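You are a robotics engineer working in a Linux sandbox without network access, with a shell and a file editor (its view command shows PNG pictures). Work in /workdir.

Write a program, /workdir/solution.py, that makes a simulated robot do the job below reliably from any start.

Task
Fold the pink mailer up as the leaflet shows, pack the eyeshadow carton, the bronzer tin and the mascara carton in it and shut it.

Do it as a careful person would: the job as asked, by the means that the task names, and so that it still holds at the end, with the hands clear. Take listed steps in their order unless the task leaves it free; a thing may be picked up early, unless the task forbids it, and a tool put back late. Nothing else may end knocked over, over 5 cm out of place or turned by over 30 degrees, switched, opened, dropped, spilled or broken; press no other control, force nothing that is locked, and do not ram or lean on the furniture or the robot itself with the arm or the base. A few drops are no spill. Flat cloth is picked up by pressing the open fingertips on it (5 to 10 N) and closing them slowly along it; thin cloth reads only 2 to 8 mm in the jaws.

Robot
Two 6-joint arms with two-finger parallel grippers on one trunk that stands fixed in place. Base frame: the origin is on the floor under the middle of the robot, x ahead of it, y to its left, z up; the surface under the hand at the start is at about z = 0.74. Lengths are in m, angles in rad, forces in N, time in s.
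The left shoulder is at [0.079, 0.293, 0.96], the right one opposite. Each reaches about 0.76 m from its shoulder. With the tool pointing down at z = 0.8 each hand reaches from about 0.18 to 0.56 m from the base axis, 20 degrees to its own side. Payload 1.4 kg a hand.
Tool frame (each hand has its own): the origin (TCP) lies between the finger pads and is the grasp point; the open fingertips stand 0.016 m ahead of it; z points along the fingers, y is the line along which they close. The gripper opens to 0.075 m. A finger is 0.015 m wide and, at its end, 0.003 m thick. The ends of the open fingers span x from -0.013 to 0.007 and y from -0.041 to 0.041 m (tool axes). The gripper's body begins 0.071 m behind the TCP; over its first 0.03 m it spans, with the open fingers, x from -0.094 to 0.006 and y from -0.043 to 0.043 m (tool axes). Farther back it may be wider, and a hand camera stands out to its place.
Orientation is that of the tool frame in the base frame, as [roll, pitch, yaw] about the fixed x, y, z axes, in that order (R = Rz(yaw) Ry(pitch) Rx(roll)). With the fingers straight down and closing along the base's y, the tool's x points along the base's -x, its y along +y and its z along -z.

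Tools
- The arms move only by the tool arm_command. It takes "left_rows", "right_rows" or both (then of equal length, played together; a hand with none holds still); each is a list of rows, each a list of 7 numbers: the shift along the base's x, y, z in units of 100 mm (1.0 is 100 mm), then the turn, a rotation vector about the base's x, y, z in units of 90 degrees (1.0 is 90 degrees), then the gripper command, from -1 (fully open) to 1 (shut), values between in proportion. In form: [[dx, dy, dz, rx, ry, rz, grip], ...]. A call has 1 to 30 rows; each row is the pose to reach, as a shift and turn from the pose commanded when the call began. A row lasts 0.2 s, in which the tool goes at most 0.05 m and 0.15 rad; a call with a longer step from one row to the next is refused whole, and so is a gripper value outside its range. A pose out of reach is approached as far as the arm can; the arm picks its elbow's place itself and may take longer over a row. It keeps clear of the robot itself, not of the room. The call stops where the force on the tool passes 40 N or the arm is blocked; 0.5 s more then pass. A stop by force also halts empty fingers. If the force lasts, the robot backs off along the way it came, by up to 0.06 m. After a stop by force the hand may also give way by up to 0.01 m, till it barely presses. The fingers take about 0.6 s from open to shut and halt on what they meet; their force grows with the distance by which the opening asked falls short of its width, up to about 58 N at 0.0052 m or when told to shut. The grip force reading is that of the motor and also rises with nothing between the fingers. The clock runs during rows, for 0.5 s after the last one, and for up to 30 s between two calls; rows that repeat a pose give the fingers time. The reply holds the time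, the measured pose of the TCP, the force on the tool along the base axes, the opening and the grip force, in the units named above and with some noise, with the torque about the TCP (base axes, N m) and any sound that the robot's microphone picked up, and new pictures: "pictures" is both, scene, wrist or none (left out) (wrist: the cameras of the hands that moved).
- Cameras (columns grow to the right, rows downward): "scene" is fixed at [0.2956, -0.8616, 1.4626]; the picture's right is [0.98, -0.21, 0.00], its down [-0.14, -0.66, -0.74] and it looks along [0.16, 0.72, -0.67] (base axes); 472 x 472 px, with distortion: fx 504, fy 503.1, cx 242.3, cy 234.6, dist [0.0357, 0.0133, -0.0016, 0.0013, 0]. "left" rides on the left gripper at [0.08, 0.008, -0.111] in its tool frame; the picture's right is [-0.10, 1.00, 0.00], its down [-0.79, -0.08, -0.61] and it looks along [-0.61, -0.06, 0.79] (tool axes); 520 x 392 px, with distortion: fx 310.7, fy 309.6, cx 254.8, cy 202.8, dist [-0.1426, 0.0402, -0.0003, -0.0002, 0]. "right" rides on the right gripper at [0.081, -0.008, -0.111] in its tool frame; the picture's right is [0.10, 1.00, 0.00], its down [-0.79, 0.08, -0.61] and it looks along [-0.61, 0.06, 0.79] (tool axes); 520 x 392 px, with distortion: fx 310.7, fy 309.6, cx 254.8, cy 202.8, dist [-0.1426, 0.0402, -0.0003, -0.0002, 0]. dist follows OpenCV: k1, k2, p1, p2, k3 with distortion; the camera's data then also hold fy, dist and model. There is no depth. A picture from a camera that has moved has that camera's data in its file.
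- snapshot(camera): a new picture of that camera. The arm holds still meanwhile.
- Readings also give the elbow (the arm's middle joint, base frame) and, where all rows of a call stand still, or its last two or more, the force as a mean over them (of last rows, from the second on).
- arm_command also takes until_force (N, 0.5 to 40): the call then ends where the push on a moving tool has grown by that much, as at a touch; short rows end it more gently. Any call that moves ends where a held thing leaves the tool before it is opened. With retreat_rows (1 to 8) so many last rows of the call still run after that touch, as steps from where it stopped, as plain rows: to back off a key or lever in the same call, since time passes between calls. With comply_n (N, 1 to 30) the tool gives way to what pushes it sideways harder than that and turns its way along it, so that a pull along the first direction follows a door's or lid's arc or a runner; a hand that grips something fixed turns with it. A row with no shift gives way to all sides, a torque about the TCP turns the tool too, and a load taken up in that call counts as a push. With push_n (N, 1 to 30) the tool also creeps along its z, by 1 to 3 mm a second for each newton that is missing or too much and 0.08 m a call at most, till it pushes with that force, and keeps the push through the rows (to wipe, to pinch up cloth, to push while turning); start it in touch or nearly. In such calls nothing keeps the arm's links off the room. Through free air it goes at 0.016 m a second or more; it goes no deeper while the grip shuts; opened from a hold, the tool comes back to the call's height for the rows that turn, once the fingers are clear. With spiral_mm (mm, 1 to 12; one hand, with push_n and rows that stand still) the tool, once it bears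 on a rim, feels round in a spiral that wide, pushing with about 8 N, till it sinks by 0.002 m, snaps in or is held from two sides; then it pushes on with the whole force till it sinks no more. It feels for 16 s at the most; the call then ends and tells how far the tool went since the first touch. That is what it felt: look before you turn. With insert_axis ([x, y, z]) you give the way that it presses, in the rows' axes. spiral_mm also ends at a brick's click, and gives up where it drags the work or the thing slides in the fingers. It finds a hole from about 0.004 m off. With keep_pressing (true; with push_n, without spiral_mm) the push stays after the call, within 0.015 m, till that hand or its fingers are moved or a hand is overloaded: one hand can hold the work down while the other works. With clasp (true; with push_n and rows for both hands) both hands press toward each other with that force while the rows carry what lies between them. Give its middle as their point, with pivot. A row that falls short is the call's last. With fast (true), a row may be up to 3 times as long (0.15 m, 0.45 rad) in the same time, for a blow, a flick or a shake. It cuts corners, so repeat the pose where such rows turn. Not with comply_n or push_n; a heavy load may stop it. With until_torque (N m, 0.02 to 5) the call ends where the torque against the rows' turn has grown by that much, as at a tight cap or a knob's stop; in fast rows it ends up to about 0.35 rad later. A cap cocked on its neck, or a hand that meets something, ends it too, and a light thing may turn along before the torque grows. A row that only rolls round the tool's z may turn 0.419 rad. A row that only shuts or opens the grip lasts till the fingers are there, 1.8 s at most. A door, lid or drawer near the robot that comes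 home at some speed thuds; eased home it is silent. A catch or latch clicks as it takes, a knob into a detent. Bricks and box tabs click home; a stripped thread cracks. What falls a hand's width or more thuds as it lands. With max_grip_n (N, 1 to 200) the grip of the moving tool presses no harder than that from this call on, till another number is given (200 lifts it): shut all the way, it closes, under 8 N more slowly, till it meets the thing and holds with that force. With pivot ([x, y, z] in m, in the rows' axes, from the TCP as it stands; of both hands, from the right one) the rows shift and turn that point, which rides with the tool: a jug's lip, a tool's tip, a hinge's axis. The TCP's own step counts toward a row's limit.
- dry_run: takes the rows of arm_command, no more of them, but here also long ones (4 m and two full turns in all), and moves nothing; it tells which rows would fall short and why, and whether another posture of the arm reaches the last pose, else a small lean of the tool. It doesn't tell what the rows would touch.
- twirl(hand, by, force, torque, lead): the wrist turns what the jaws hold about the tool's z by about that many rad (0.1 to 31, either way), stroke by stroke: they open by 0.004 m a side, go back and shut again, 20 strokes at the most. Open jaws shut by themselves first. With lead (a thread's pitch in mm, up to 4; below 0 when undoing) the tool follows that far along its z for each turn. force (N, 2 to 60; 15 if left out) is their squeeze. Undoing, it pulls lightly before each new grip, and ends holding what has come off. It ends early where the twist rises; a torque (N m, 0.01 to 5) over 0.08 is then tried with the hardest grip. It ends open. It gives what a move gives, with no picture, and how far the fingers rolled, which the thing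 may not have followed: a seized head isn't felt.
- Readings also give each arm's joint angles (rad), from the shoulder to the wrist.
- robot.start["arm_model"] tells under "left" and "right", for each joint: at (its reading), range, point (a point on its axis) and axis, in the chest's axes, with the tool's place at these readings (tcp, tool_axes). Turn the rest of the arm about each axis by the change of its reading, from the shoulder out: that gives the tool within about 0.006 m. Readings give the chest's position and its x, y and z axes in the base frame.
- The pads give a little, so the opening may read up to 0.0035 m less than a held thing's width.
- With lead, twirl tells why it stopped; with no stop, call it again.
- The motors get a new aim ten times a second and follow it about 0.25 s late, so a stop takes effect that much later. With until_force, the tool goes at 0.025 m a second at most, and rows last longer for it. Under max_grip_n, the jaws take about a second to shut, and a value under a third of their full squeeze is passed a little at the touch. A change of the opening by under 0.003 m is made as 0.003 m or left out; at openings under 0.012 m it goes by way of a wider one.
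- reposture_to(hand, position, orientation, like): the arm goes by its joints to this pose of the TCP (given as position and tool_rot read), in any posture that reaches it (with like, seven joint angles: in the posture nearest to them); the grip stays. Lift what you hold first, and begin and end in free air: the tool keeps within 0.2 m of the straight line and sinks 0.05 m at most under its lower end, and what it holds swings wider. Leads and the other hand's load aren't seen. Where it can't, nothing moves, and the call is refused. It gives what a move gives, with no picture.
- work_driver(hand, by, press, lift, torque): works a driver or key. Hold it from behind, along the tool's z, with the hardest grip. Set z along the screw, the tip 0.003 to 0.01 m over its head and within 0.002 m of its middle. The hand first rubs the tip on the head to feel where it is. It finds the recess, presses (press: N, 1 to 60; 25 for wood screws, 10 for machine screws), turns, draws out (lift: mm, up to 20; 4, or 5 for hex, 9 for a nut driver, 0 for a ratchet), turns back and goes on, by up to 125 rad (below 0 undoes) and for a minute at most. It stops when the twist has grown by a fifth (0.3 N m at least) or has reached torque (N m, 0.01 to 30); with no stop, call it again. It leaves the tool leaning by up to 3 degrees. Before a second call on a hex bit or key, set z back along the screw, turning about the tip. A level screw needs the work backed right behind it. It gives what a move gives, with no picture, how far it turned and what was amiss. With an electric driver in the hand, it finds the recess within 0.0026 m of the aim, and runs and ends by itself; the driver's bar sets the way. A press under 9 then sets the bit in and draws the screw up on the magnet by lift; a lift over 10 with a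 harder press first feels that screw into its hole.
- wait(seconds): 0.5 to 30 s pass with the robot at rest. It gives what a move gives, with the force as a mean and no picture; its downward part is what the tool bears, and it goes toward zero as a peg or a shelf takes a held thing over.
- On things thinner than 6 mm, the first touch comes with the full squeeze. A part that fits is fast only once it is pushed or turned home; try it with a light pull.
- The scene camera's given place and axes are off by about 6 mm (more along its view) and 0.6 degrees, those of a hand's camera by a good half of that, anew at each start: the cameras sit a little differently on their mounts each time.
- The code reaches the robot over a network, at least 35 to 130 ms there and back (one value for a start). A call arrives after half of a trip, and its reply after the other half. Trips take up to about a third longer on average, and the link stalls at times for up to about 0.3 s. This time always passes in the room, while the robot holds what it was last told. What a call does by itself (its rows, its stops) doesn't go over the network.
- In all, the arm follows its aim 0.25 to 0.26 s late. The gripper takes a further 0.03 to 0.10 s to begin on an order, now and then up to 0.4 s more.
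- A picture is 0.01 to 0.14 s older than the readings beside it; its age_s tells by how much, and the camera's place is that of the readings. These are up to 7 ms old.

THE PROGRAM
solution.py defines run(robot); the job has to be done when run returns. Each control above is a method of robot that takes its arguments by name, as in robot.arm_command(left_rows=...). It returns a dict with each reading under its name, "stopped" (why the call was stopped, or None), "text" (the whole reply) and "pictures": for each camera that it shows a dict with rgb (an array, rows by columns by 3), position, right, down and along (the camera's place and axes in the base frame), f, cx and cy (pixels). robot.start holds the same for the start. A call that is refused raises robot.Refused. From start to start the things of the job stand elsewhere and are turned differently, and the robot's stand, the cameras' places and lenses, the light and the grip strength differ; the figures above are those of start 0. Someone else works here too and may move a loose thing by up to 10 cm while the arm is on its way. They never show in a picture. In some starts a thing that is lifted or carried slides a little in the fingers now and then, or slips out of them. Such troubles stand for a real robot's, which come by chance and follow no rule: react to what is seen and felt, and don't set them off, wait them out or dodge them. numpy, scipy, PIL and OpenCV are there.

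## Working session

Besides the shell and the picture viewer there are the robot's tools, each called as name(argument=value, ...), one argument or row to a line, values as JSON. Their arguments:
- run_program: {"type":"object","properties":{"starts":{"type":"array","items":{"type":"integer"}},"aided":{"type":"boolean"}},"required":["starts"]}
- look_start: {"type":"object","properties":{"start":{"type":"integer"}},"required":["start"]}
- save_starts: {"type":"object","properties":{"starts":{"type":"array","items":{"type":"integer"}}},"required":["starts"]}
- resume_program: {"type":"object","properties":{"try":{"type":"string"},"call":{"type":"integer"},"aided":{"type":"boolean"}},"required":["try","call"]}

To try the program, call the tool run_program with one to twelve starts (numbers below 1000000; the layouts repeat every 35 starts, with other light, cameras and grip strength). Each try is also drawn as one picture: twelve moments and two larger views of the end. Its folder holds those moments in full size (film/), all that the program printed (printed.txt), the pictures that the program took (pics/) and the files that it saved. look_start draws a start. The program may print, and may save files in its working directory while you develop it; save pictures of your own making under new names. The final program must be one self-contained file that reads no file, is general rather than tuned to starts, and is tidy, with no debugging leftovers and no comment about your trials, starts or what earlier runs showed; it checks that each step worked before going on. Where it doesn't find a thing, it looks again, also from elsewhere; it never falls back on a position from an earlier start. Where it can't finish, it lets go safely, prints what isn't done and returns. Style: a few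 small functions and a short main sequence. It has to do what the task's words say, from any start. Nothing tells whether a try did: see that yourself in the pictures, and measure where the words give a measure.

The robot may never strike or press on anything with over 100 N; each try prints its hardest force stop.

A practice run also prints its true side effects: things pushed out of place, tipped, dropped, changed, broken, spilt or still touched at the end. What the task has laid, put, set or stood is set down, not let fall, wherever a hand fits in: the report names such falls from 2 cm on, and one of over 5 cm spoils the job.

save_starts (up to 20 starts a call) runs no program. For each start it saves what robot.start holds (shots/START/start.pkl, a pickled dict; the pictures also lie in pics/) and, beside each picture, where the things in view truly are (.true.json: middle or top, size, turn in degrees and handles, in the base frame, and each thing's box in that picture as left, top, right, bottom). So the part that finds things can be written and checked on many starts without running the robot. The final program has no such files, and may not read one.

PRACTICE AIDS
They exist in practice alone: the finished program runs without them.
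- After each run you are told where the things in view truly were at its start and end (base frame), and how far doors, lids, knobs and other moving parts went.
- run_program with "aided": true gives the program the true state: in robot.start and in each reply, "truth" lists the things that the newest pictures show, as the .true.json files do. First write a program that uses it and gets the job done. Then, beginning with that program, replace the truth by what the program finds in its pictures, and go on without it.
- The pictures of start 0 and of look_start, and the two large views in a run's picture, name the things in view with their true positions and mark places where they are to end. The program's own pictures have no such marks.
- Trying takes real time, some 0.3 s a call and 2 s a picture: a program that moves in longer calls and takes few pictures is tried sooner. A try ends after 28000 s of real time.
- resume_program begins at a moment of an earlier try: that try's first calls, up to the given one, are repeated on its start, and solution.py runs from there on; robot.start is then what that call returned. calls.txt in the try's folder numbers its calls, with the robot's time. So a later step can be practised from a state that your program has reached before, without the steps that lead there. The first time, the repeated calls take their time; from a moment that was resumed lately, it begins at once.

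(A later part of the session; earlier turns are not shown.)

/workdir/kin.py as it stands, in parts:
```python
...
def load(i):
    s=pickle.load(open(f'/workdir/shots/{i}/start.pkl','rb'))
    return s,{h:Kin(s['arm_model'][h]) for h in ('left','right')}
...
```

View /workdir/tmp/a.png

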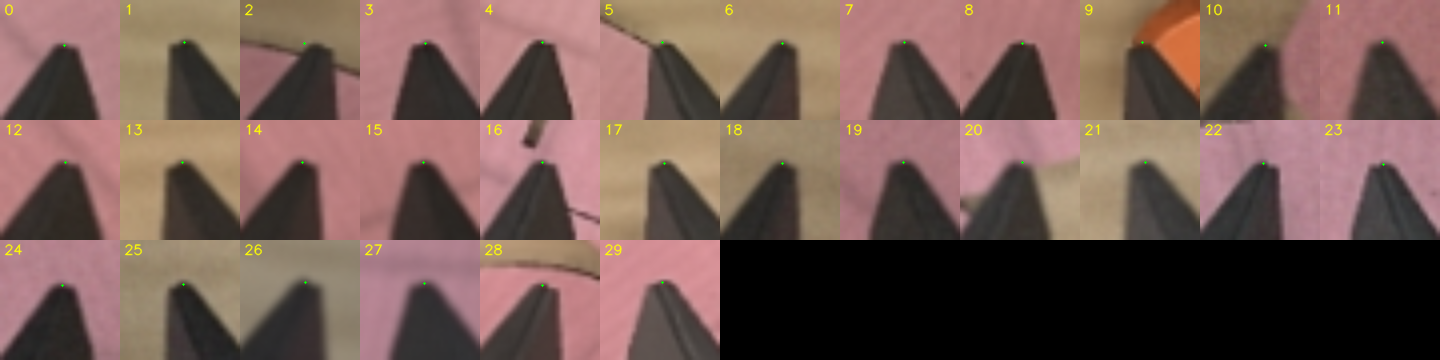

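```bash
cd /workdir && ls && cat lib.py
```

```text
cal1.py
cal2.py
cal3.py
dbg.py
exp.py
geo.py
kin.py
lib.py
lib0.py
mont.py
pics
rect.py
runs
shots
solution.py
st.py
start0
sysid.py
tips.py
tmp
top.py
vis.py
import numpy as np, cv2, pickle
from scipy.spatial.transform import Rotation as Rot
HANDS=('left','right')
SLACK=np.array([.0045,.013,.009,.0065,.0075,.0055])
def Rz(d): return Rot.from_euler('z',d,degrees=True).as_matrix()
def Ry(d): return Rot.from_euler('y',d,degrees=True).as_matrix()
def Rx(d): return Rot.from_euler('x',d,degrees=True).as_matrix()
def rexp(v): return cv2.Rodrigues(np.asarray(v,float))[0]
def rlog(R): return Rot.from_matrix(R).as_rotvec()
DOWN=np.diag([-1.,1.,-1.])
def tool(yaw=0,pitch=0,roll=0):
    return Rz(yaw)@Ry(-pitch)@DOWN@Rz(roll)
class Kin:
    def __init__(s, model, chest):
        keep=[0,1,3,4,5,6]
        s.at=np.array(model['at'])[keep]; s.rng=np.array(model['range'])[keep]
        s.pt=np.array(model['point'])[keep]+chest; s.ax=np.array(model['axis'])[keep]
        s.ax/=np.linalg.norm(s.ax,axis=1)[:,None]
        s.tcp=np.array(model['tcp'])+chest
        s.R0=Rot.from_matrix(np.array(model['tool_axes']).T).as_matrix()
    def fk(s,q,full=False):
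        R=np.eye(3); t=np.zeros(3); P=[];A=[]
        for k in range(6):
            P.append(R@s.pt[k]+t); A.append(R@s.ax[k])
            Rk=rexp(s.ax[k]*(q[k]-s.at[k]))
            t=t+R@(s.pt[k]-Rk@s.pt[k]); R=R@Rk
        p=R@s.tcp+t; Rt=R@s.R0
        return (p,Rt,np.array(P),np.array(A)) if full else (p,Rt)
    def ik(s,p,R,q,it=40):
        q=np.array(q,float)
        for _ in range(it):
            pp,RR,P,A=s.fk(q,True)
            e=np.r_[p-pp,0.2*rlog(R@RR.T)]
            if np.abs(e).max()<3e-5: break
            J=np.vstack([np.cross(A,pp-P).T,0.2*A.T])
            dq=J.T@np.linalg.solve(J@J.T+1e-5*np.eye(6),e)
            dq*=min(1,0.4/np.abs(dq).max())
            q=np.clip(q+dq,s.rng[:,0]+.02,s.rng[:,1]-.02)
        return q,np.linalg.norm(e)
class Bot:
    def __init__(s,robot):
        s.r=robot; s.last=robot.start; s.cmd={}; s.grip={}; s.kin={}; s.q={}; s.slack={}; s.aim={}; s.n=0
        am=robot.start.get('arm_model')
        if am is None: am=pickle.load(open('/workdir/shots/0/start.pkl','rb'))['arm_model']
        for h in HANDS:
            s.kin[h]=Kin(am[h],np.array([0,0,.96]))
            s.grip[h]=float(np.clip(1-2*s.last[h+'_width']/0.075,-1,1))
            s.resync(h)
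    def joints(s,h): return np.array(s.last[h+'_joint angles'])[[0,1,3,4,5,6]]
    def resync(s,h):
        s.aim[h]=s.cmd[h]=s.pose(h); s.q[h]=s.kin[h].ik(*s.pose(h),s.joints(h))[0]; s.slack[h]=np.zeros(6)
    def pose(s,h):
        return np.array(s.last[h+'_position']),Rot.from_euler('xyz',s.last[h+'_tool_rot']).as_matrix()
    def go(s,left=None,right=None,step=0.025,astep=0.10,pictures='none',hold=0,**kw):
        W={h:w if isinstance(w,list) else [w] for h,w in (('left',left),('right',right)) if w is not None}
        nseg=max(len(w) for w in W.values())
        cur={h:(*s.aim[h],s.grip[h]) for h in W}; rows={h:[] for h in W}
        for k in range(nseg):
            tg={};n=1
            for h in W:
                w=W[h][min(k,len(W[h])-1)]
                tg[h]=tuple(cur[h][i] if w[i] is None else w[i] for i in range(3))
                n=max(n,int(np.ceil(np.linalg.norm(np.array(tg[h][0])-cur[h][0])/step)),int(np.ceil(np.linalg.norm(rlog(tg[h][1]@cur[h][1].T))/astep)))
            for h in W:
                rv=rlog(tg[h][1]@cur[h][1].T)
                for i in range(1,n+1):
                    f=i/n; p=cur[h][0]+f*(np.array(tg[h][0])-cur[h][0]); R=rexp(rv*f)@cur[h][1]
                    q,e=s.kin[h].ik(p,R,s.q[h])
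                    if e>0.002 and i==n: print('IK short',h,round(e,4),q.round(2))
                    s.slack[h]=np.clip(s.slack[h]+(q-s.q[h])*8,-SLACK,SLACK); s.q[h]=q
                    rows[h].append((*s.kin[h].fk(q+s.slack[h]),tg[h][2]))
                cur[h]=(np.array(tg[h][0],float),tg[h][1],tg[h][2])
        for h in W: s.aim[h]=cur[h][:2]; rows[h]+=rows[h][-1:]*hold
        N=len(next(iter(rows.values())))
        for a in range(0,N,30):
            args={}
            for h in W:
                p0,R0=s.cmd[h]
                args[h+'_rows']=[[*map(float,(p-p0)*10),*map(float,rlog(R@R0.T)/(np.pi/2)),float(g)] for p,R,g in rows[h][a:a+30]]
            s.last=s.r.arm_command(**args,pictures=pictures if a+30>=N else 'none',**kw); s.n+=1
            for h in W:
                p,R,g=rows[h][a:a+30][-1]; s.cmd[h]=(p,R); s.grip[h]=g
            for l in s.last['text'].split('\n'):
                if 'reach' in l:
                    print('REACH',l[:220])
                    s.resync(l.split()[0]) if l.split()[0] in HANDS else None
            if s.last['stopped']:
                print('STOP',s.last['stopped'])
                for h in W: s.resync(h)
                break
        return s.last
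    def err(s,h):
        p,R=s.pose(h); return ((p-s.aim[h][0])*1000).round(1),np.degrees(rlog(R@s.aim[h][1].T)).round(1)
def TT(r): return {t['name'].replace('pink mailer ',''):t for t in r['truth']}
def ang(r,tag=''):
    T=TT(r); m=T.get('pink mailer')
    ab=lambda n:''.join(w[0].upper() for w in n.split())
    print(tag,f"{m['centre'][0]:.3f},{m['centre'][1]:.3f},{m['centre'][2]:.3f} y{m['yaw']:.0f} t{m['tilt']:.0f}" if m else '',' '.join(f"{ab(n)}={t['now']:.0f}" for n,t in sorted(T.items()) if 'now' in t and abs(t['now'])>0.5))
class Frame:
    def __init__(s,c,yaw): s.c=np.array([c[0],c[1],0.74]); s.yaw=yaw; s.R=Rz(yaw)
    def p(s,u,v,z): return s.c+s.R@np.array([u,v,z])/1000
    def inv(s,p): return s.R.T@(p-s.c)*1000
def at(p,R,g,off=(0,0,0.016)):
    return (np.array(p)-R@np.array(off),R,g)
np.set_printoptions(suppress=True)
def st(b,h,M,off=(0,0,0.016)):
    p,R=b.pose(h); t=M.inv(p+R@np.array(off)); a=M.inv(b.aim[h][0]+b.aim[h][1]@np.array(off))
    return f"{h[0]} {t.round(0)} e{(t-a).round(0)}"
def sind(d): return np.sin(np.radians(d))
def cosd(d): return np.cos(np.radians(d))
```

```bash
cd /workdir && cat vis.py && cat exp.py && cat cal3.py && cat tips.py && cat dbg.py
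```

```text
# ---------------------------------------------------------------- the mailer's die-cut (mm)
TABLE=0.74
HALF=1.5
def _panels():
    P={}
    def add(name,parent,hinge,out,poly,cuts):
        P[name]=dict(parent=parent,hinge=np.array(hinge,float),out=np.array(out,float),poly=np.array(poly,float),cuts=cuts)
    def mirror(poly): return [(-u,v) for u,v in poly]
    add('floor',None,(0,0),(0,0),[(-98.3,-56.5),(98.3,-56.5),(98.3,56.5),(-98.3,56.5)],[])
    notch=[(11,-127.2),(9.5,-121.7),(5.5,-117.7),(0,-116.2)]
    add('front','floor',(0,-56.5),(0,-1),[(-95,-56.5),(95,-56.5),(95,-127.2)]+notch+mirror(notch[-2::-1])+[(-95,-127.2)],range(2,10))
    add('back','floor',(0,56.5),(0,1),[(-95,56.5),(95,56.5),(95,127.4),(-95,127.4)],[])
    add('lid','back',(0,127.4),(0,1),[(-86.8,127.4),(86.8,127.4),(86.8,237),(-86.8,237)],[])
    tuck=[(82.7,237),(82.7,282),(79.3,292),(72,299.6),(63,302.3)]
    add('flap','lid',(0,237),(0,1),tuck+mirror(tuck[::-1]),range(9))
    for n,s in (('R',1),('L',-1)):
        def side(poly,t=1): return [(s*u,t*v) for u,v in poly]
        add('outer'+n,'floor',(s*98.3,0),(s,0),side([(98.3,-57.6),(169.4,-57.6),(169.4,57.6),(98.3,57.6)]),[0,2])
        add('top'+n,'outer'+n,(s*169.4,0),(s,0),side([(169.4,-53),(176.1,-53),(176.1,53),(169.4,53)]),[0,2])
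        add('inner'+n,'top'+n,(s*176.1,0),(s,0),side([(176.1,-53),(244,-50.5),(244,-39),(244,-19),(244,19),(244,39),(244,50.5),(176.1,53)]),[0,1,3,5,6])
        ear=[(95,59),(142,59),(146.2,63),(146.2,108.2),(123,123),(95,125.5)]
        add('fear'+n,'front',(s*95,0),(s,0),side(ear,-1),[0,2,3,4])
        add('bear'+n,'back',(s*95,0),(s,0),side(ear),[0,2,3,4])
        add('wing'+n,'lid',(s*86.8,0),(s,0),side([(86.8,129.3),(100,131.2),(115,138.8),(130,152),(141.3,165.8),(148.3,177.5),(148.3,209.5),(86.8,231)]),range(7))
    return P
PANELS=_panels()
NAMES=list(PANELS)
CHAIN=np.zeros((len(NAMES),len(NAMES)),bool)
for _i,_n in enumerate(NAMES):
    while _n!='floor':
        CHAIN[_i,NAMES.index(_n)]=True; _n=PANELS[_n]['parent']
def _samples(gap=4.0):
    rows=[]
    def line(k,a,b,nrm,crease):
        n=max(1,int(round(np.linalg.norm(b-a)/gap)))
        for f in (np.arange(n)+.5)/n: rows.append([k,*(a+f*(b-a)),*nrm,crease])
    for k,(name,p) in enumerate(PANELS.items()):
        poly=p['poly']; turn=np.sign(cv2.contourArea(poly.astype(np.float32),True))
        for e in p['cuts']:
            a,b=poly[e],poly[(e+1)%len(poly)]; t=(b-a)/np.linalg.norm(b-a)
            line(k,a,b,turn*np.array([t[1],-t[0]]),0)
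        if p['parent']:
            on=poly[np.abs((poly-p['hinge'])@p['out'])<.1]
            line(k,on[0],on[1],-p['out'],1)
    for s in (1,-1):
        for t in (1,-1):
            c=np.array([(89.3,18.3),(92.7,18.3),(92.7,39.7),(89.3,39.7)])*(s,t)
            line(0,c[0],c[3],(s,0),2); line(0,c[1],c[2],(-s,0),2); line(0,c[0],c[1],(0,t),2); line(0,c[3],c[2],(0,-t),2)
    return np.array(rows)
SAMPLES=_samples()
class Mailer:
    def __init__(s,x,y,yaw):
        s.c=np.array([x,y,TABLE]); s.R=Rz(yaw); s.ang=dict.fromkeys(NAMES,0.0)
    def copy(s):
        m=Mailer(0,0,0); m.c=s.c.copy(); m.R=s.R.copy(); m.ang=dict(s.ang); return m
    @property
    def yaw(s): return np.degrees(np.arctan2(s.R[1,0],s.R[0,0]))
    def p(s,u,v,z): return s.c+s.R@np.array([u,v,z])/1000
    def inv(s,p): return (p-s.c)@s.R*1000
    def frames(s):
        F={'floor':(s.R,s.p(0,0,HALF))}
        for n,p in PANELS.items():
            if p['parent']:
                R,t=F[p['parent']]; h=np.r_[p['hinge'],0]/1000
                Rk=rexp(np.array([p['out'][1],-p['out'][0],0])*np.radians(s.ang[n]))
                F[n]=(R@Rk,t+R@(h-Rk@h))
        return np.array([F[n][0] for n in NAMES]),np.array([F[n][1] for n in NAMES])
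class View:
    def __init__(s,pic):
        s.rgb=pic['rgb']; s.C=np.array(pic['position'],float)
        s.R=Rot.from_matrix(np.array([pic['right'],pic['down'],pic['along']]).T).as_matrix()
        s.f=np.array([pic['f'],pic.get('fy',pic['f'])]); s.c=np.array([pic['cx'],pic['cy']],float)
        s.dist=np.array(pic.get('dist',np.zeros(5)),float)
        im=cv2.GaussianBlur(s.rgb.astype(np.float32),(0,0),0.7)+4
        L=np.log(im); s.lum=im.mean(2)
        s.pink=L[...,0]*.45+L[...,2]*.55-L[...,1]
        s.loglum=np.log(s.lum)
    def project(s,P):
        X=(np.atleast_2d(P)-s.C)@s.R; z=np.maximum(X[:,2:],1e-3); xy=X[:,:2]/z
        r2=(xy**2).sum(1,keepdims=True); far=(r2>1.8)|(z<0.02); r2=np.minimum(r2,1.8)
        k1,k2,p1,p2,k3=s.dist; x,y=xy[:,:1],xy[:,1:]
        d=xy*(1+k1*r2+k2*r2**2+k3*r2**3)+np.c_[2*p1*x*y+p2*(r2+2*x*x),p1*(r2+2*y*y)+2*p2*x*y]
        return np.where(far,-1e4,d*s.f+s.c)
    def rays(s,uv):
        K=np.array([[s.f[0],0,s.c[0]],[0,s.f[1],s.c[1]],[0,0,1]])
        xy=cv2.undistortPointsIter(np.asarray(uv,float).reshape(-1,1,2),K,s.dist,None,None,(3,30,1e-9))[:,0]
        return np.c_[xy,np.ones(len(xy))]@s.R.T
    def on_plane(s,uv,z):
        d=s.rays(uv); return s.C+d*((z-s.C[2])/d[:,2:])
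    def inside(s,uv,m=2):
        h,w=s.lum.shape; return (uv[...,0]>m)&(uv[...,0]<w-1-m)&(uv[...,1]>m)&(uv[...,1]<h-1-m)
def sample(img,uv):
    uv=uv.astype(np.float32); return cv2.remap(img,uv[...,0],uv[...,1],cv2.INTER_LINEAR,borderMode=cv2.BORDER_REPLICATE)
def _masks():
    M=[]
    for p in PANELS.values():
        m=np.zeros((460,520),np.uint8); cv2.fillPoly(m,[np.round((p['poly']+(260,140))*16).astype(np.int32)],1,shift=4); M.append(m)
    return np.array(M,bool)
MASKS=_masks()
def hits(frames,C,P):
    "For each panel and point: where the ray from C through the point meets the panel (1 is the point itself), else inf."
    R,t=frames
    c=np.einsum('kji,kj->ki',R,C-t)*1000; d=np.einsum('kji,nj->kni',R,P-C)*1000
    lam=-c[:,None,2]/np.where(np.abs(d[...,2])<1e-9,1e-9,d[...,2])
    x=np.clip(np.round(c[:,None,0]+lam*d[...,0]+260),0,519).astype(int); y=np.clip(np.round(c[:,None,1]+lam*d[...,1]+140),0,459).astype(int)
    return np.where(MASKS[np.arange(len(R))[:,None],y,x]&(lam>0),lam,np.inf)
def outline(m,view):
    "The mailer's edges that the view can see: panel, point, pixel, outward normal in the picture, and whether card lies behind."
    fr=R,t=m.frames(); k=SAMPLES[:,0].astype(int); kind=SAMPLES[:,5]
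    Rk=R[k]; P=np.einsum('nij,nj->ni',Rk[:,:,:2],SAMPLES[:,1:3]/1000)+t[k]
    out=np.einsum('nij,nj->ni',Rk[:,:,:2],SAMPLES[:,3:5]); up=Rk[:,:,2]
    eye=view.C-P; rng=np.linalg.norm(eye,axis=1); eye/=rng[:,None]; face=(eye*up).sum(1)
    along=np.cross(up,out); side=np.cross(along,eye); side*=(np.sign((side*out).sum(1))/np.linalg.norm(side,axis=1))[:,None]
    ok=np.abs(face)>0.12
    parent=np.array([NAMES.index(PANELS[n]['parent'] or 'floor') for n in NAMES])[k]
    outs=np.array([np.r_[PANELS[n]['out'],0] for n in NAMES])[k]
    back=-np.einsum('nij,nj->ni',R[parent],outs)
    crease=kind==1
    ok=np.where(crease,(back*side).sum(1)<-0.05,ok)
    P=P+np.where(crease[:,None],side,up*np.sign(face)[:,None])*HALF/1000
    uv=view.project(P); tan=view.project(P+along*1e-3)-uv; n=np.c_[tan[:,1],-tan[:,0]]
    n*=(np.sign((n*(view.project(P+side*1e-3)-uv)).sum(1))/(np.linalg.norm(n,axis=1)+1e-9))[:,None]
    ok&=view.inside(uv,5)
    k,P,uv,n,side,rng,kind=[a[ok] for a in (k,P,uv,n,side,rng,kind)]
    px=(rng/view.f[0])[:,None]
    front=1-0.006/rng
    seen=(hits(fr,view.C,P-side*np.maximum(px*1.5,0.002)).min(0)>front)
    beyond=hits(fr,view.C,P+side*np.maximum(px*3,0.003)).min(0)
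    seen&=(beyond>2-front)|(kind==2)&(beyond>front)
    card=np.isfinite(beyond)&(kind!=2)
    return dict(k=k[seen],P=P[seen],uv=uv[seen],n=n[seen],card=card[seen],kind=kind[seen])
def edge_response(view,o,reach):
    s=np.arange(-reach-4,reach+4.01,0.5); uv=o['uv'][:,None]+s[None,:,None]*o['n'][:,None]
    pk,ll,lum=sample(view.pink,uv),sample(view.loglum,uv),sample(view.lum,uv)
    def d(a,w): return a[:,8-w:a.shape[1]-8-w]-a[:,8+w:a.shape[1]-8+w]
    inner=pk[:,4:-12]; 
    resp=np.maximum(d(pk,2),0)/0.12
    resp=np.where(o['card'][:,None],np.maximum(resp,np.abs(d(ll,2))/0.25),resp)
    resp*=(inner>0.1)&(inner<0.5)
    hand=(lum[:,16:]<view.dark)&(o['kind']!=2)[:,None]
    return s[8:-8],np.where(hand|~view.inside(uv[:,8:-8]),0,resp)
def measure(m,view,reach):
    o=outline(m,view)
    if not len(o['k']): o['d']=o['w']=np.zeros(0); return o
    s,resp=edge_response(view,o,reach)
    score=np.minimum(resp,2)*(1-0.4*np.abs(s)/reach); j=np.clip(score.argmax(1),1,len(s)-2); i=np.arange(len(j))
    for _ in range(3): j=np.clip(j+(resp[i,j+1]>resp[i,j])*1-(resp[i,j-1]>resp[i,j])*1,1,len(s)-2)
    a,b,c=resp[i,j-1],resp[i,j],resp[i,j+1]
    o['d']=s[j]+0.5*np.clip(0.5*(a-c)/np.minimum(a-2*b+c,-1e-6),-1,1); o['w']=np.clip((b-0.3)/0.4,0,1)*(a>0)*(c>0)
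    return o
def fit(m,views,sig_pose,sig_ang,sig_cam,reaches=(16,10,6,4,3,3)):
    "Moves the mailer, its folds and the cameras, each within its sigma, till the edges lie on those of the pictures."
    na=len(NAMES); sig=np.r_[[sig_pose[0]]*2,sig_pose[2] if len(sig_pose)>2 else 1e-6,[sig_pose[3] if len(sig_pose)>2 else 1e-6]*2,sig_pose[1],[np.radians(sig_ang.get(n,1e-4)) for n in NAMES]]
    for a,b in sig_cam: sig=np.r_[sig,[a]*3,[b]*3]
    x=np.zeros(len(sig)); outs=np.array([[p['out'][1],-p['out'][0],0] for p in PANELS.values()]); hs=np.array([np.r_[p['hinge'],0] for p in PANELS.values()])/1000
    for reach in reaches:
        R,t=m.frames(); axes=np.einsum('kij,kj->ki',R,outs); pivots=np.einsum('kij,kj->ki',R,hs)+t
        Js,ds,ws,obs=[],[],[],[]
        for i,view in enumerate(views):
            o=measure(m,view,reach); obs.append(o); P=o['P']
            if not len(P): continue
            G=np.stack([((view.project(P+e*1e-4)-o['uv'])*o['n']).sum(1)/1e-4 for e in np.eye(3)],1)
            J=np.zeros((len(P),len(x))); J[:,:3]=G; J[:,3:6]=np.cross(P-m.c,G)
            J[:,6:6+na]=(np.cross(P[:,None]-pivots,G[:,None])*axes).sum(2)*CHAIN[o['k']]
            J[:,6+na+6*i:9+na+6*i]=-G; J[:,9+na+6*i:12+na+6*i]=-np.cross(P-view.pivot,G)
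            Js.append(J); ds.append(o['d']); ws.append(o['w'])
        if not Js: return obs,np.diag(sig**2)
        J,d,w0=np.vstack(Js)*sig,np.concatenate(ds),np.concatenate(ws); dx=np.zeros(len(x))
        for scale in (1,.6,.35,.25):
            c=max(reach*scale,0.8); w=w0/(1+((d-J@dx)/c)**2)**2/max(1.5,c)**2
            H=J.T@(J*w[:,None])+np.eye(len(x)); dx=np.linalg.solve(H,J.T@(w*d)-x/sig)
        dx*=sig; x+=dx
        m.c=m.c+dx[:3]; m.R=rexp(dx[3:6])@m.R
        for k,n in enumerate(NAMES): m.ang[n]+=np.degrees(dx[6+k])
        for i,view in enumerate(views):
            e=dx[6+na+6*i:12+na+6*i]; Rk=rexp(e[3:]); view.C=view.pivot+Rk@(view.C-view.pivot)+e[:3]; view.R=Rk@view.R; view.pivot=view.pivot+e[:3]
    return obs,np.linalg.inv(H)*np.outer(sig,sig)
def run(robot):
    b=Bot(robot); m=TT(robot.start)['pink mailer']; M=Frame(m['centre'],m['yaw'])
    rng=np.random.default_rng(3); log=[]
    def keep(h,r):
        log.append(dict(h=h,pic=r['pictures'][h],q=b.joints(h),pose=b.pose(h),slack=b.slack[h].copy(),w=r[h+'_width']))
    for h,o,sg in (('right','left',-1),('left','right',1)):
        b.go(**{o:([0.36,-sg*0.36,0.92],tool(0,0),-1)})
        n=0
        while n<26:
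            yaw=rng.uniform(-70,70)-sg*30; lean=rng.uniform(0,55); ld=rng.uniform(-100,100)-sg*50
            R=Rz(ld)@Ry(-lean)@Rz(-ld)@tool(yaw,0)
            p=M.p(rng.uniform(-60,220)*-sg,rng.uniform(-70,160),rng.uniform(50,150))
            q,e=b.kin[h].ik(p,R,b.q[h])
            if e>1e-3 or (p+R@[0.08,0,-0.111])[0]<0.25 or (p+R@[-0.04,0,-0.2])[0]<0.25 or (p+R@[-0.09,0,-0.07])[2]<0.78: continue
            r=b.go(**{h:(p,R,-1 if n%3 else 1)},pictures='wrist',hold=2); keep(h,r); n+=1
    pickle.dump((robot.start,log),open('log.pkl','wb'))
from dbg import *
from scipy.optimize import least_squares
res=pickle.load(open('tmp/cal.pkl','rb'))
def grav(k,q):
    p,R,P,A=k.fk(q,True); wrist=p+R@[-0.04,0,-0.11]
    pts=[(P[1]+P[2])/2,(P[2]+P[3])/2,P[3],P[4],wrist]; ms=[1.2,0.9,0.4,0.4,0.8]; first=[1,2,2,3,5]
    return np.array([sum(m*A[j]@np.cross(c-P[j],[0,0,-9.81]) for c,m,f in zip(pts,ms,first) if j<=f) for j in range(6)])
for f,(S,log,mp) in res.items():
  for h in HANDS:
    k=Kin(S['arm_model'][h],np.array([0,0,.96])); L=[e for e in log if e['h']==h]
    for e in L:
        e['q']=k.ik(*e['pose'],e['q'])[0]; e['g']=grav(k,e['q']); v=View(e['pic']); p,R=e['pose']; e['mc']=R.T@(v.C-p); e['mR']=R.T@v.R
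        e['tp']=e['C']-e['R']@e['mR'].T@e['mc']
    def resid(x,use,raw=False):
        out=[]
        for e in L:
            q=e['q']+x[:6]+use[0]*x[12:18]*e['g']+use[1]*x[18:24]*np.sign(e['slack'])+use[3]*x[30:36]*np.tanh(e['g']*20)
            p,R=k.fk(q)
            Rb=rexp(use[2]*x[27:30]); p=k.pt[0]+Rb@(p-k.pt[0])+use[2]*x[24:27]; R=Rb@R
            r=np.r_[e['tp']-(p+R@x[6:9]),rlog(e['R']@(R@rexp(x[9:12])@e['mR']).T)]
            if raw: out.append(r); continue
            W=np.linalg.cholesky(np.linalg.inv(e['cov']+np.diag([.0005]*3+[.002]*3)**2)); out.append(W.T@r)
        if raw: return np.array(out)
        return np.r_[np.concatenate(out),x/np.r_[[.04]*6,[.003]*3,[.008]*3,[.02]*6,[.01]*6,[.004]*3,[.01]*3,[.02]*6]]
    print(f,h)
    for use in ((0,0,0,0),(1,0,0,0),(1,1,0,0),(1,1,1,0),(1,1,1,1)):
        r=least_squares(resid,np.zeros(36),args=(use,),loss='soft_l1',x_scale=.01); E=resid(r.x,use,True)
        print(use,round(r.cost),(np.median(abs(E[:,:3]),0)*1480).round(1),(np.degrees(np.median(abs(E[:,3:]),0))*1.48).round(2))
    x=r.x; print(' off',np.degrees(x[:6]).round(2),'mount',(x[6:9]*1000).round(1),np.degrees(x[9:12]).round(2),'\n comp',np.degrees(x[12:18]).round(2),'back',np.degrees(x[18:24]).round(2),'base',(x[24:27]*1000).round(1),np.degrees(x[27:30]).round(2),'gback',np.degrees(x[30:36]).round(2))
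print(np.array([e['g'] for e in L]).mean(0).round(2),np.array([e['g'] for e in L]).std(0).round(2))
from dbg import *
def find_tip(lum,guess):
    x0,y0=int(guess[0])-30,int(guess[1])-30; w=lum[y0:y0+60,x0:x0+60]
    lo,hi=np.percentile(w,4),np.percentile(w,60)
    n,lab,st,_=cv2.connectedComponentsWithStats((w<(lo+hi)/2).astype(np.uint8))
    if n<2: return None
    k=1+np.argmax(st[1:,4]); top=st[k,1]
    if top<4 or top>50 or hi<lo*1.6: return None
    cx=int(np.mean(np.nonzero(lab[top]==k)))
    a=w[top-3:top+8,max(cx-10,0):cx+11]; bg=np.median(a[:2]); fg=np.percentile(a,5)
    cov=np.clip((bg-a)/(bg-fg),0,1); cov[cov<.15]=0; width=cov.sum(1)
    y=np.interp(3,np.maximum.accumulate(width),np.arange(len(width)))
    xs=(cov*np.arange(a.shape[1])).sum(1)/np.maximum(width,1e-6)
    return np.array([x0+max(cx-10,0)+np.interp(y+1,np.arange(len(width)),xs),y0+top-3+y])
if __name__=='__main__':
  acc={h:[] for h in HANDS}; ims=[]
  for i in range(35):
    S=pickle.load(open(f'shots/{i}/start.pkl','rb')); PS=S.get('pictures',S)
    for h in HANDS:
        v=View(PS[h]); p=np.array(S[h+'_position']); R=Rot.from_euler('xyz',S[h+'_tool_rot']).as_matrix()
        v.C=R.T@(v.C-p); v.R=R.T@v.R
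        g=v.project(np.array([[.004,-.039,.016],[.004,.039,.016]])); t=[find_tip(v.lum,x) for x in g]
        if i<2: print(h,v.C.round(4),v.f,v.c,g.round(1))
        if all(x is not None for x in t):
            acc[h].append(v.on_plane(np.array(t),0.016).ravel()*1000)
            if i<8:
                for x in t:
                    im=cv2.resize(v.rgb[int(x[1])-10:int(x[1])+20,int(x[0])-15:int(x[0])+15,::-1],None,fx=4,fy=4); cv2.circle(im,(int((15.5+x[0]%1)*4),int((10.5+x[1]%1)*4)),1,(0,255,0),-1); ims.append(im)
  for h in HANDS:
    a=np.array(acc[h]); print(h,len(a),np.median(a,0).round(1),(np.median(abs(a-np.median(a,0)),0)*1.48).round(1),np.median(a[:,4]-a[:,1]).round(1))
  mont(ims,'tmp/a.png',12,1)
  res=pickle.load(open('tmp/cal.pkl','rb'))
  for f,(S,log,mp) in res.items():
    for h in HANDS:
        T=[]
        for e in log:
            if e['h']==h and e['w']>.07:
                v=View(e['pic']); p,R=e['pose']; v.C=R.T@(v.C-p); v.R=R.T@v.R
                g=v.project(np.array([[.004,-.039,.016],[.004,.039,.016]])); t=[find_tip(v.lum,x) for x in g]
                if all(x is not None for x in t): T.append(np.ravel(t))
        T=np.array(T); t=np.median(T,0).reshape(2,2); d=v.rays(t)
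        A=np.zeros((6,5)); A[:3,:3]=A[3:,:3]=-np.eye(3); A[:3,3]=d[0]; A[3:,4]=d[1]
        x=np.linalg.lstsq(A,np.r_[[.004,-.039,.016]-v.C,[.004,.039,.016]-v.C],rcond=None)[0]
        print(f,h,len(T),(np.median(abs(T-t.ravel()),0)*1.48).round(2),'cam shift',(-x[:3]*1000).round(1))
exec(open('/workdir/lib.py').read()); exec(open('/workdir/vis.py').read())
from mont import mont
def draw(m,view,o=None,sc=2):
    im=cv2.resize(view.rgb[...,::-1].copy(),None,fx=sc,fy=sc,interpolation=cv2.INTER_CUBIC)
    if o is None: o=measure(m,view,3)
    for uv,n,d,w,c in zip(o['uv'],o['n'],o['d'],o['w'],o['card']):
        col=((0,255,0) if not c else (255,255,0)) if w>.3 and abs(d)<1.2 else (0,0,255)
        cv2.circle(im,tuple(np.round(((uv+.5)*sc-.5)*16).astype(int)),16,col,-1,cv2.LINE_AA,4)
    return im
```

```bash
cd /workdir && ls runs runs/010* start0/pics && cat kin.py geo.py mont.py && python3 -c "
import json;d=json.load(open('shots/0/'+[f for f in __import__('os').listdir('shots/0') if 'scene' in f and 'true' in f][0])) if False else None
" ; ls shots/0 shots/0/pics 2>/dev/null; nproc; free -g
```

```text
runs:
003_start11
004_start19
005_start19
005_start4
006_start19
007_start19
008_start19
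009_start19
010_start11
010_start19

runs/010_start11:
calls.txt
film
film.png
log.pkl
pics
printed.txt
solution.py

runs/010_start19:
calls.txt
film
film.png
log.pkl
pics
printed.txt
solution.py

start0/pics:
000_left.json
000_left.png
000_right.json
000_right.png
000_scene.json
000_scene.png
import numpy as np, pickle
from scipy.spatial.transform import Rotation as Rot
class Kin:
    def __init__(s, model, chest=(0,0,0.96)):
        keep=[0,1,3,4,5,6]
        s.at=np.array(model['at'])[keep]; s.rng=np.array(model['range'])[keep]
        s.pt=np.array(model['point'])[keep]+chest; s.ax=np.array(model['axis'])[keep]
        s.ax/=np.linalg.norm(s.ax,axis=1)[:,None]
        s.tcp=np.array(model['tcp'])+chest
        s.R0=Rot.from_matrix(np.array(model['tool_axes']).T).as_matrix()
    def fk(s,q,full=False):
        R=np.eye(3); t=np.zeros(3); P=[];A=[]
        for k in range(6):
            P.append(R@s.pt[k]+t); A.append(R@s.ax[k])
            Rk=Rot.from_rotvec(s.ax[k]*(q[k]-s.at[k])).as_matrix()
            t=t+R@(s.pt[k]-Rk@s.pt[k]); R=R@Rk
        p=R@s.tcp+t; Rt=R@s.R0
        return (p,Rt,np.array(P),np.array(A)) if full else (p,Rt)
    def ik(s,p,R,q=None,it=60):
        q=s.at.copy() if q is None else np.array(q,float)
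        for _ in range(it):
            pp,RR,P,A=s.fk(q,True)
            e=np.r_[p-pp,0.2*Rot.from_matrix(R@RR.T).as_rotvec()]
            if np.abs(e).max()<1e-4: break
            J=np.vstack([np.cross(A,pp-P).T,0.2*A.T])
            dq=J.T@np.linalg.solve(J@J.T+1e-4*np.eye(6),e)
            dq*=min(1,0.4/np.abs(dq).max())
            q=np.clip(q+dq,s.rng[:,0],s.rng[:,1])
        return q,np.linalg.norm(e)
def load(i):
    s=pickle.load(open(f'/workdir/shots/{i}/start.pkl','rb'))
    return s,{h:Kin(s['arm_model'][h]) for h in ('left','right')}
if __name__=='__main__':
    for i in range(0,35,4):
        s,K=load(i)
        print(i,s['arm_model']['left']['point'][0],s['arm_model']['right']['point'][0],s['chest position'],s['left_position'],s['right_position'],s['left_tool_rot'])
    s,K=load(0)
    k=K['right']
    p,R,P,A=k.fk(np.array([0,0,np.pi/2,np.pi/2,np.pi/2,0]),True); print(p,R.round(2),P.round(4),A.round(2))
import json,pickle,numpy as np,collections
def truth(i):
    T={}
    for c in ['scene','left','right']:
        for t in json.load(open(f'/workdir/shots/{i}/pics/000_{c}.true.json'))['things']:
            T[t['name']]=t
    return T
if __name__=='__main__':
    acc=collections.defaultdict(list)
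    for i in range(35):
        T=truth(i); m=T['pink mailer']; c=np.array(m['centre']); a=np.radians(m['yaw'])
        R=np.array([[np.cos(a),np.sin(a),0],[-np.sin(a),np.cos(a),0],[0,0,1]])
        for n,t in T.items():
            if 'pivot' in t:
                acc[n+' piv'].append(R@(np.array(t['pivot'])-c)); acc[n+' cen'].append(R@(np.array(t['centre'])-c))
                if 'handles' in t: acc[n+' han'].append(R@(np.array(t['handles'][0])-c))
    for k in sorted(acc): print(k[12:],len(acc[k]),(np.mean(acc[k],0)*1000).round(1))
import sys, cv2, numpy as np
def mont(paths, out, cols=3, scale=1.0, labels=None):
    ims=[cv2.imread(p) if isinstance(p,str) else p for p in paths]
    ims=[cv2.resize(i,None,fx=scale,fy=scale,interpolation=cv2.INTER_CUBIC if scale>1 else cv2.INTER_AREA) for i in ims]
    h=max(i.shape[0] for i in ims); w=max(i.shape[1] for i in ims)
    rows=(len(ims)+cols-1)//cols
    M=np.zeros((rows*h,cols*w,3),np.uint8)
    for k,i in enumerate(ims):
        r,c=divmod(k,cols)
        M[r*h:r*h+i.shape[0],c*w:c*w+i.shape[1]]=i
        lab = labels[k] if labels else (paths[k].split('/')[-1][:-4] if isinstance(paths[k],str) else str(k))
        cv2.putText(M,str(lab),(c*w+4,r*h+14),cv2.FONT_HERSHEY_SIMPLEX,0.45,(0,255,255),1,cv2.LINE_AA)
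    cv2.imwrite(out,M)
if __name__=='__main__':
    mont(sys.argv[4:],sys.argv[1],int(sys.argv[2]),float(sys.argv[3]))
shots/0:
pics
start.pkl

shots/0/pics:
000_left.json
000_left.png
000_left.true.json
000_right.json
000_right.png
000_right.true.json
000_scene.json
000_scene.png
000_scene.true.json
2
               total        used        free      shared  buff/cache   available
Mem:               3           0           3           0           0           3
Swap:              0           0           0
```

View /workdir/start0/pics/000_scene.png

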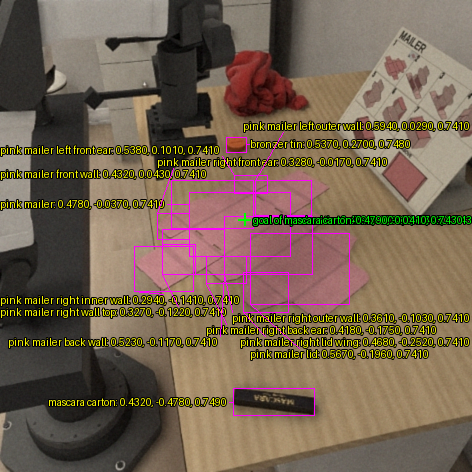

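```bash
cd /workdir && ls runs/009_start19/film runs/009_start19/pics | head -40; python3 -c "
import pickle,numpy as np
np.set_printoptions(suppress=True,precision=4)
S=pickle.load(open('shots/0/start.pkl','rb')); print([k for k in S]); 
for k,v in S['arm_model']['right'].items(): print(k,np.array(v).tolist())
print(S['right_position'],S['right_tool_rot'],S['right_joint angles'])
P=S.get('pictures',S); print({k:v for k,v in P['right'].items() if k!='rgb'})
"; head -c 900 runs/009_start19/calls.txt; python3 mont.py tmp/a.png 3 1 $(ls runs/009_start19/film/* | sed -n '2p;4p;6p;8p;10p;12p')
```

```text
runs/009_start19/film:
00_0s.png
01_7s.png
02_13s.png
03_22s.png
04_27s.png
05_34s.png
06_41s.png
07_49s.png
08_58s.png
09_72s.png
10_78s.png
11_78s.png

runs/009_start19/pics:
000_left.json
000_left.png
000_right.json
000_right.png
000_scene.json
000_scene.png
003_right.json
003_right.png
003_scene.json
003_scene.png
010_right.json
010_right.png
010_scene.json
010_scene.png
037_right.json
037_right.png
['stopped', 'text', 'time', 'left_position', 'left_tool_rot', 'left_force', 'left_wrist_torque', 'left_width', 'left_grasp_force', 'left_joint angles', 'left_elbow', 'right_position', 'right_tool_rot', 'right_force', 'right_wrist_torque', 'right_width', 'right_grasp_force', 'right_joint angles', 'right_elbow', 'chest position', 'chest axes', 'pictures', 'arm_model']
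at [0.53494, 0.25953, 0.0, 1.48336, 1.3912, 1.56294, 0.53145]
range [[-2.58309, 3.01942], [-1.53589, 2.05949], [0.0, 0.0], [0.03491, 3.05433], [-1.53589, 1.53589], [0.03491, 3.10669], [-2.05949, 2.05949]]
point [[0.06, -0.3, -0.0409], [0.0772, -0.2898, 0.0], [0.0772, -0.2898, 0.0], [0.1355, -0.2552, 0.2552], [0.352, -0.127, 0.2723], [0.3865, -0.1066, 0.1986], [0.3526, -0.1263, 0.163]]
axis [[0.0, 0.0, 1.0], [-0.5097, 0.8603, 0.0], [0.0, 0.0, 0.0], [-0.5097, 0.8603, 0.0], [-0.5097, 0.8603, 0.0], [-0.8603, -0.5097, -0.0076], [0.0025, 0.0107, -0.9999]]
slides [False, False, False, False, False, False, False]
tcp [0.3089, -0.1251, 0.0319]
tool_axes [[-1.0, -0.0035, -0.0025], [-0.0036, 0.9999, 0.0107], [0.0025, 0.0107, -0.9999]]
[0.309, -0.1251, 0.9919] [3.131, 0.002, -3.138] [0.534, 0.26, 0.0, 1.484, 1.391, 1.562, 0.531]
{'position': array([ 0.2285, -0.1352,  1.1028]), 'right': array([-0.1014,  0.9948,  0.0114]), 'down': array([0.7847, 0.0729, 0.6155]), 'along': array([ 0.6114,  0.0713, -0.7881]), 'f': 310.7, 'cx': 254.8, 'cy': 202.8, 'fy': 309.6, 'dist': array([-0.1426,  0.0402, -0.0003, -0.0002,  0.    ]), 'model': 'radial', 'age_s': 0.041}
1 2.8 s arm_command
2 4.8 s arm_command
3 6.5 s arm_command
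4 8.1 s arm_command
5 9.7 s arm_command
6 11.3 s arm_command
7 13.0 s arm_command
8 14.2 s arm_command
9 16.2 s arm_command
10 17.6 s arm_command
11 19.5 s arm_command
12 21.9 s arm_command
13 24.7 s arm_command
14 27.4 s arm_command
15 30.6 s arm_command
16 33.8 s arm_command
17 37.4 s arm_command
18 41.0 s arm_command
19 44.9 s arm_command
20 48.9 s arm_command
21 53.3 s arm_command
22 57.7 s arm_command
23 62.5 s arm_command
24 67.3 s arm_command
25 72.5 s arm_command
26 77.7 s arm_command
27 77.7 s snapshot
```

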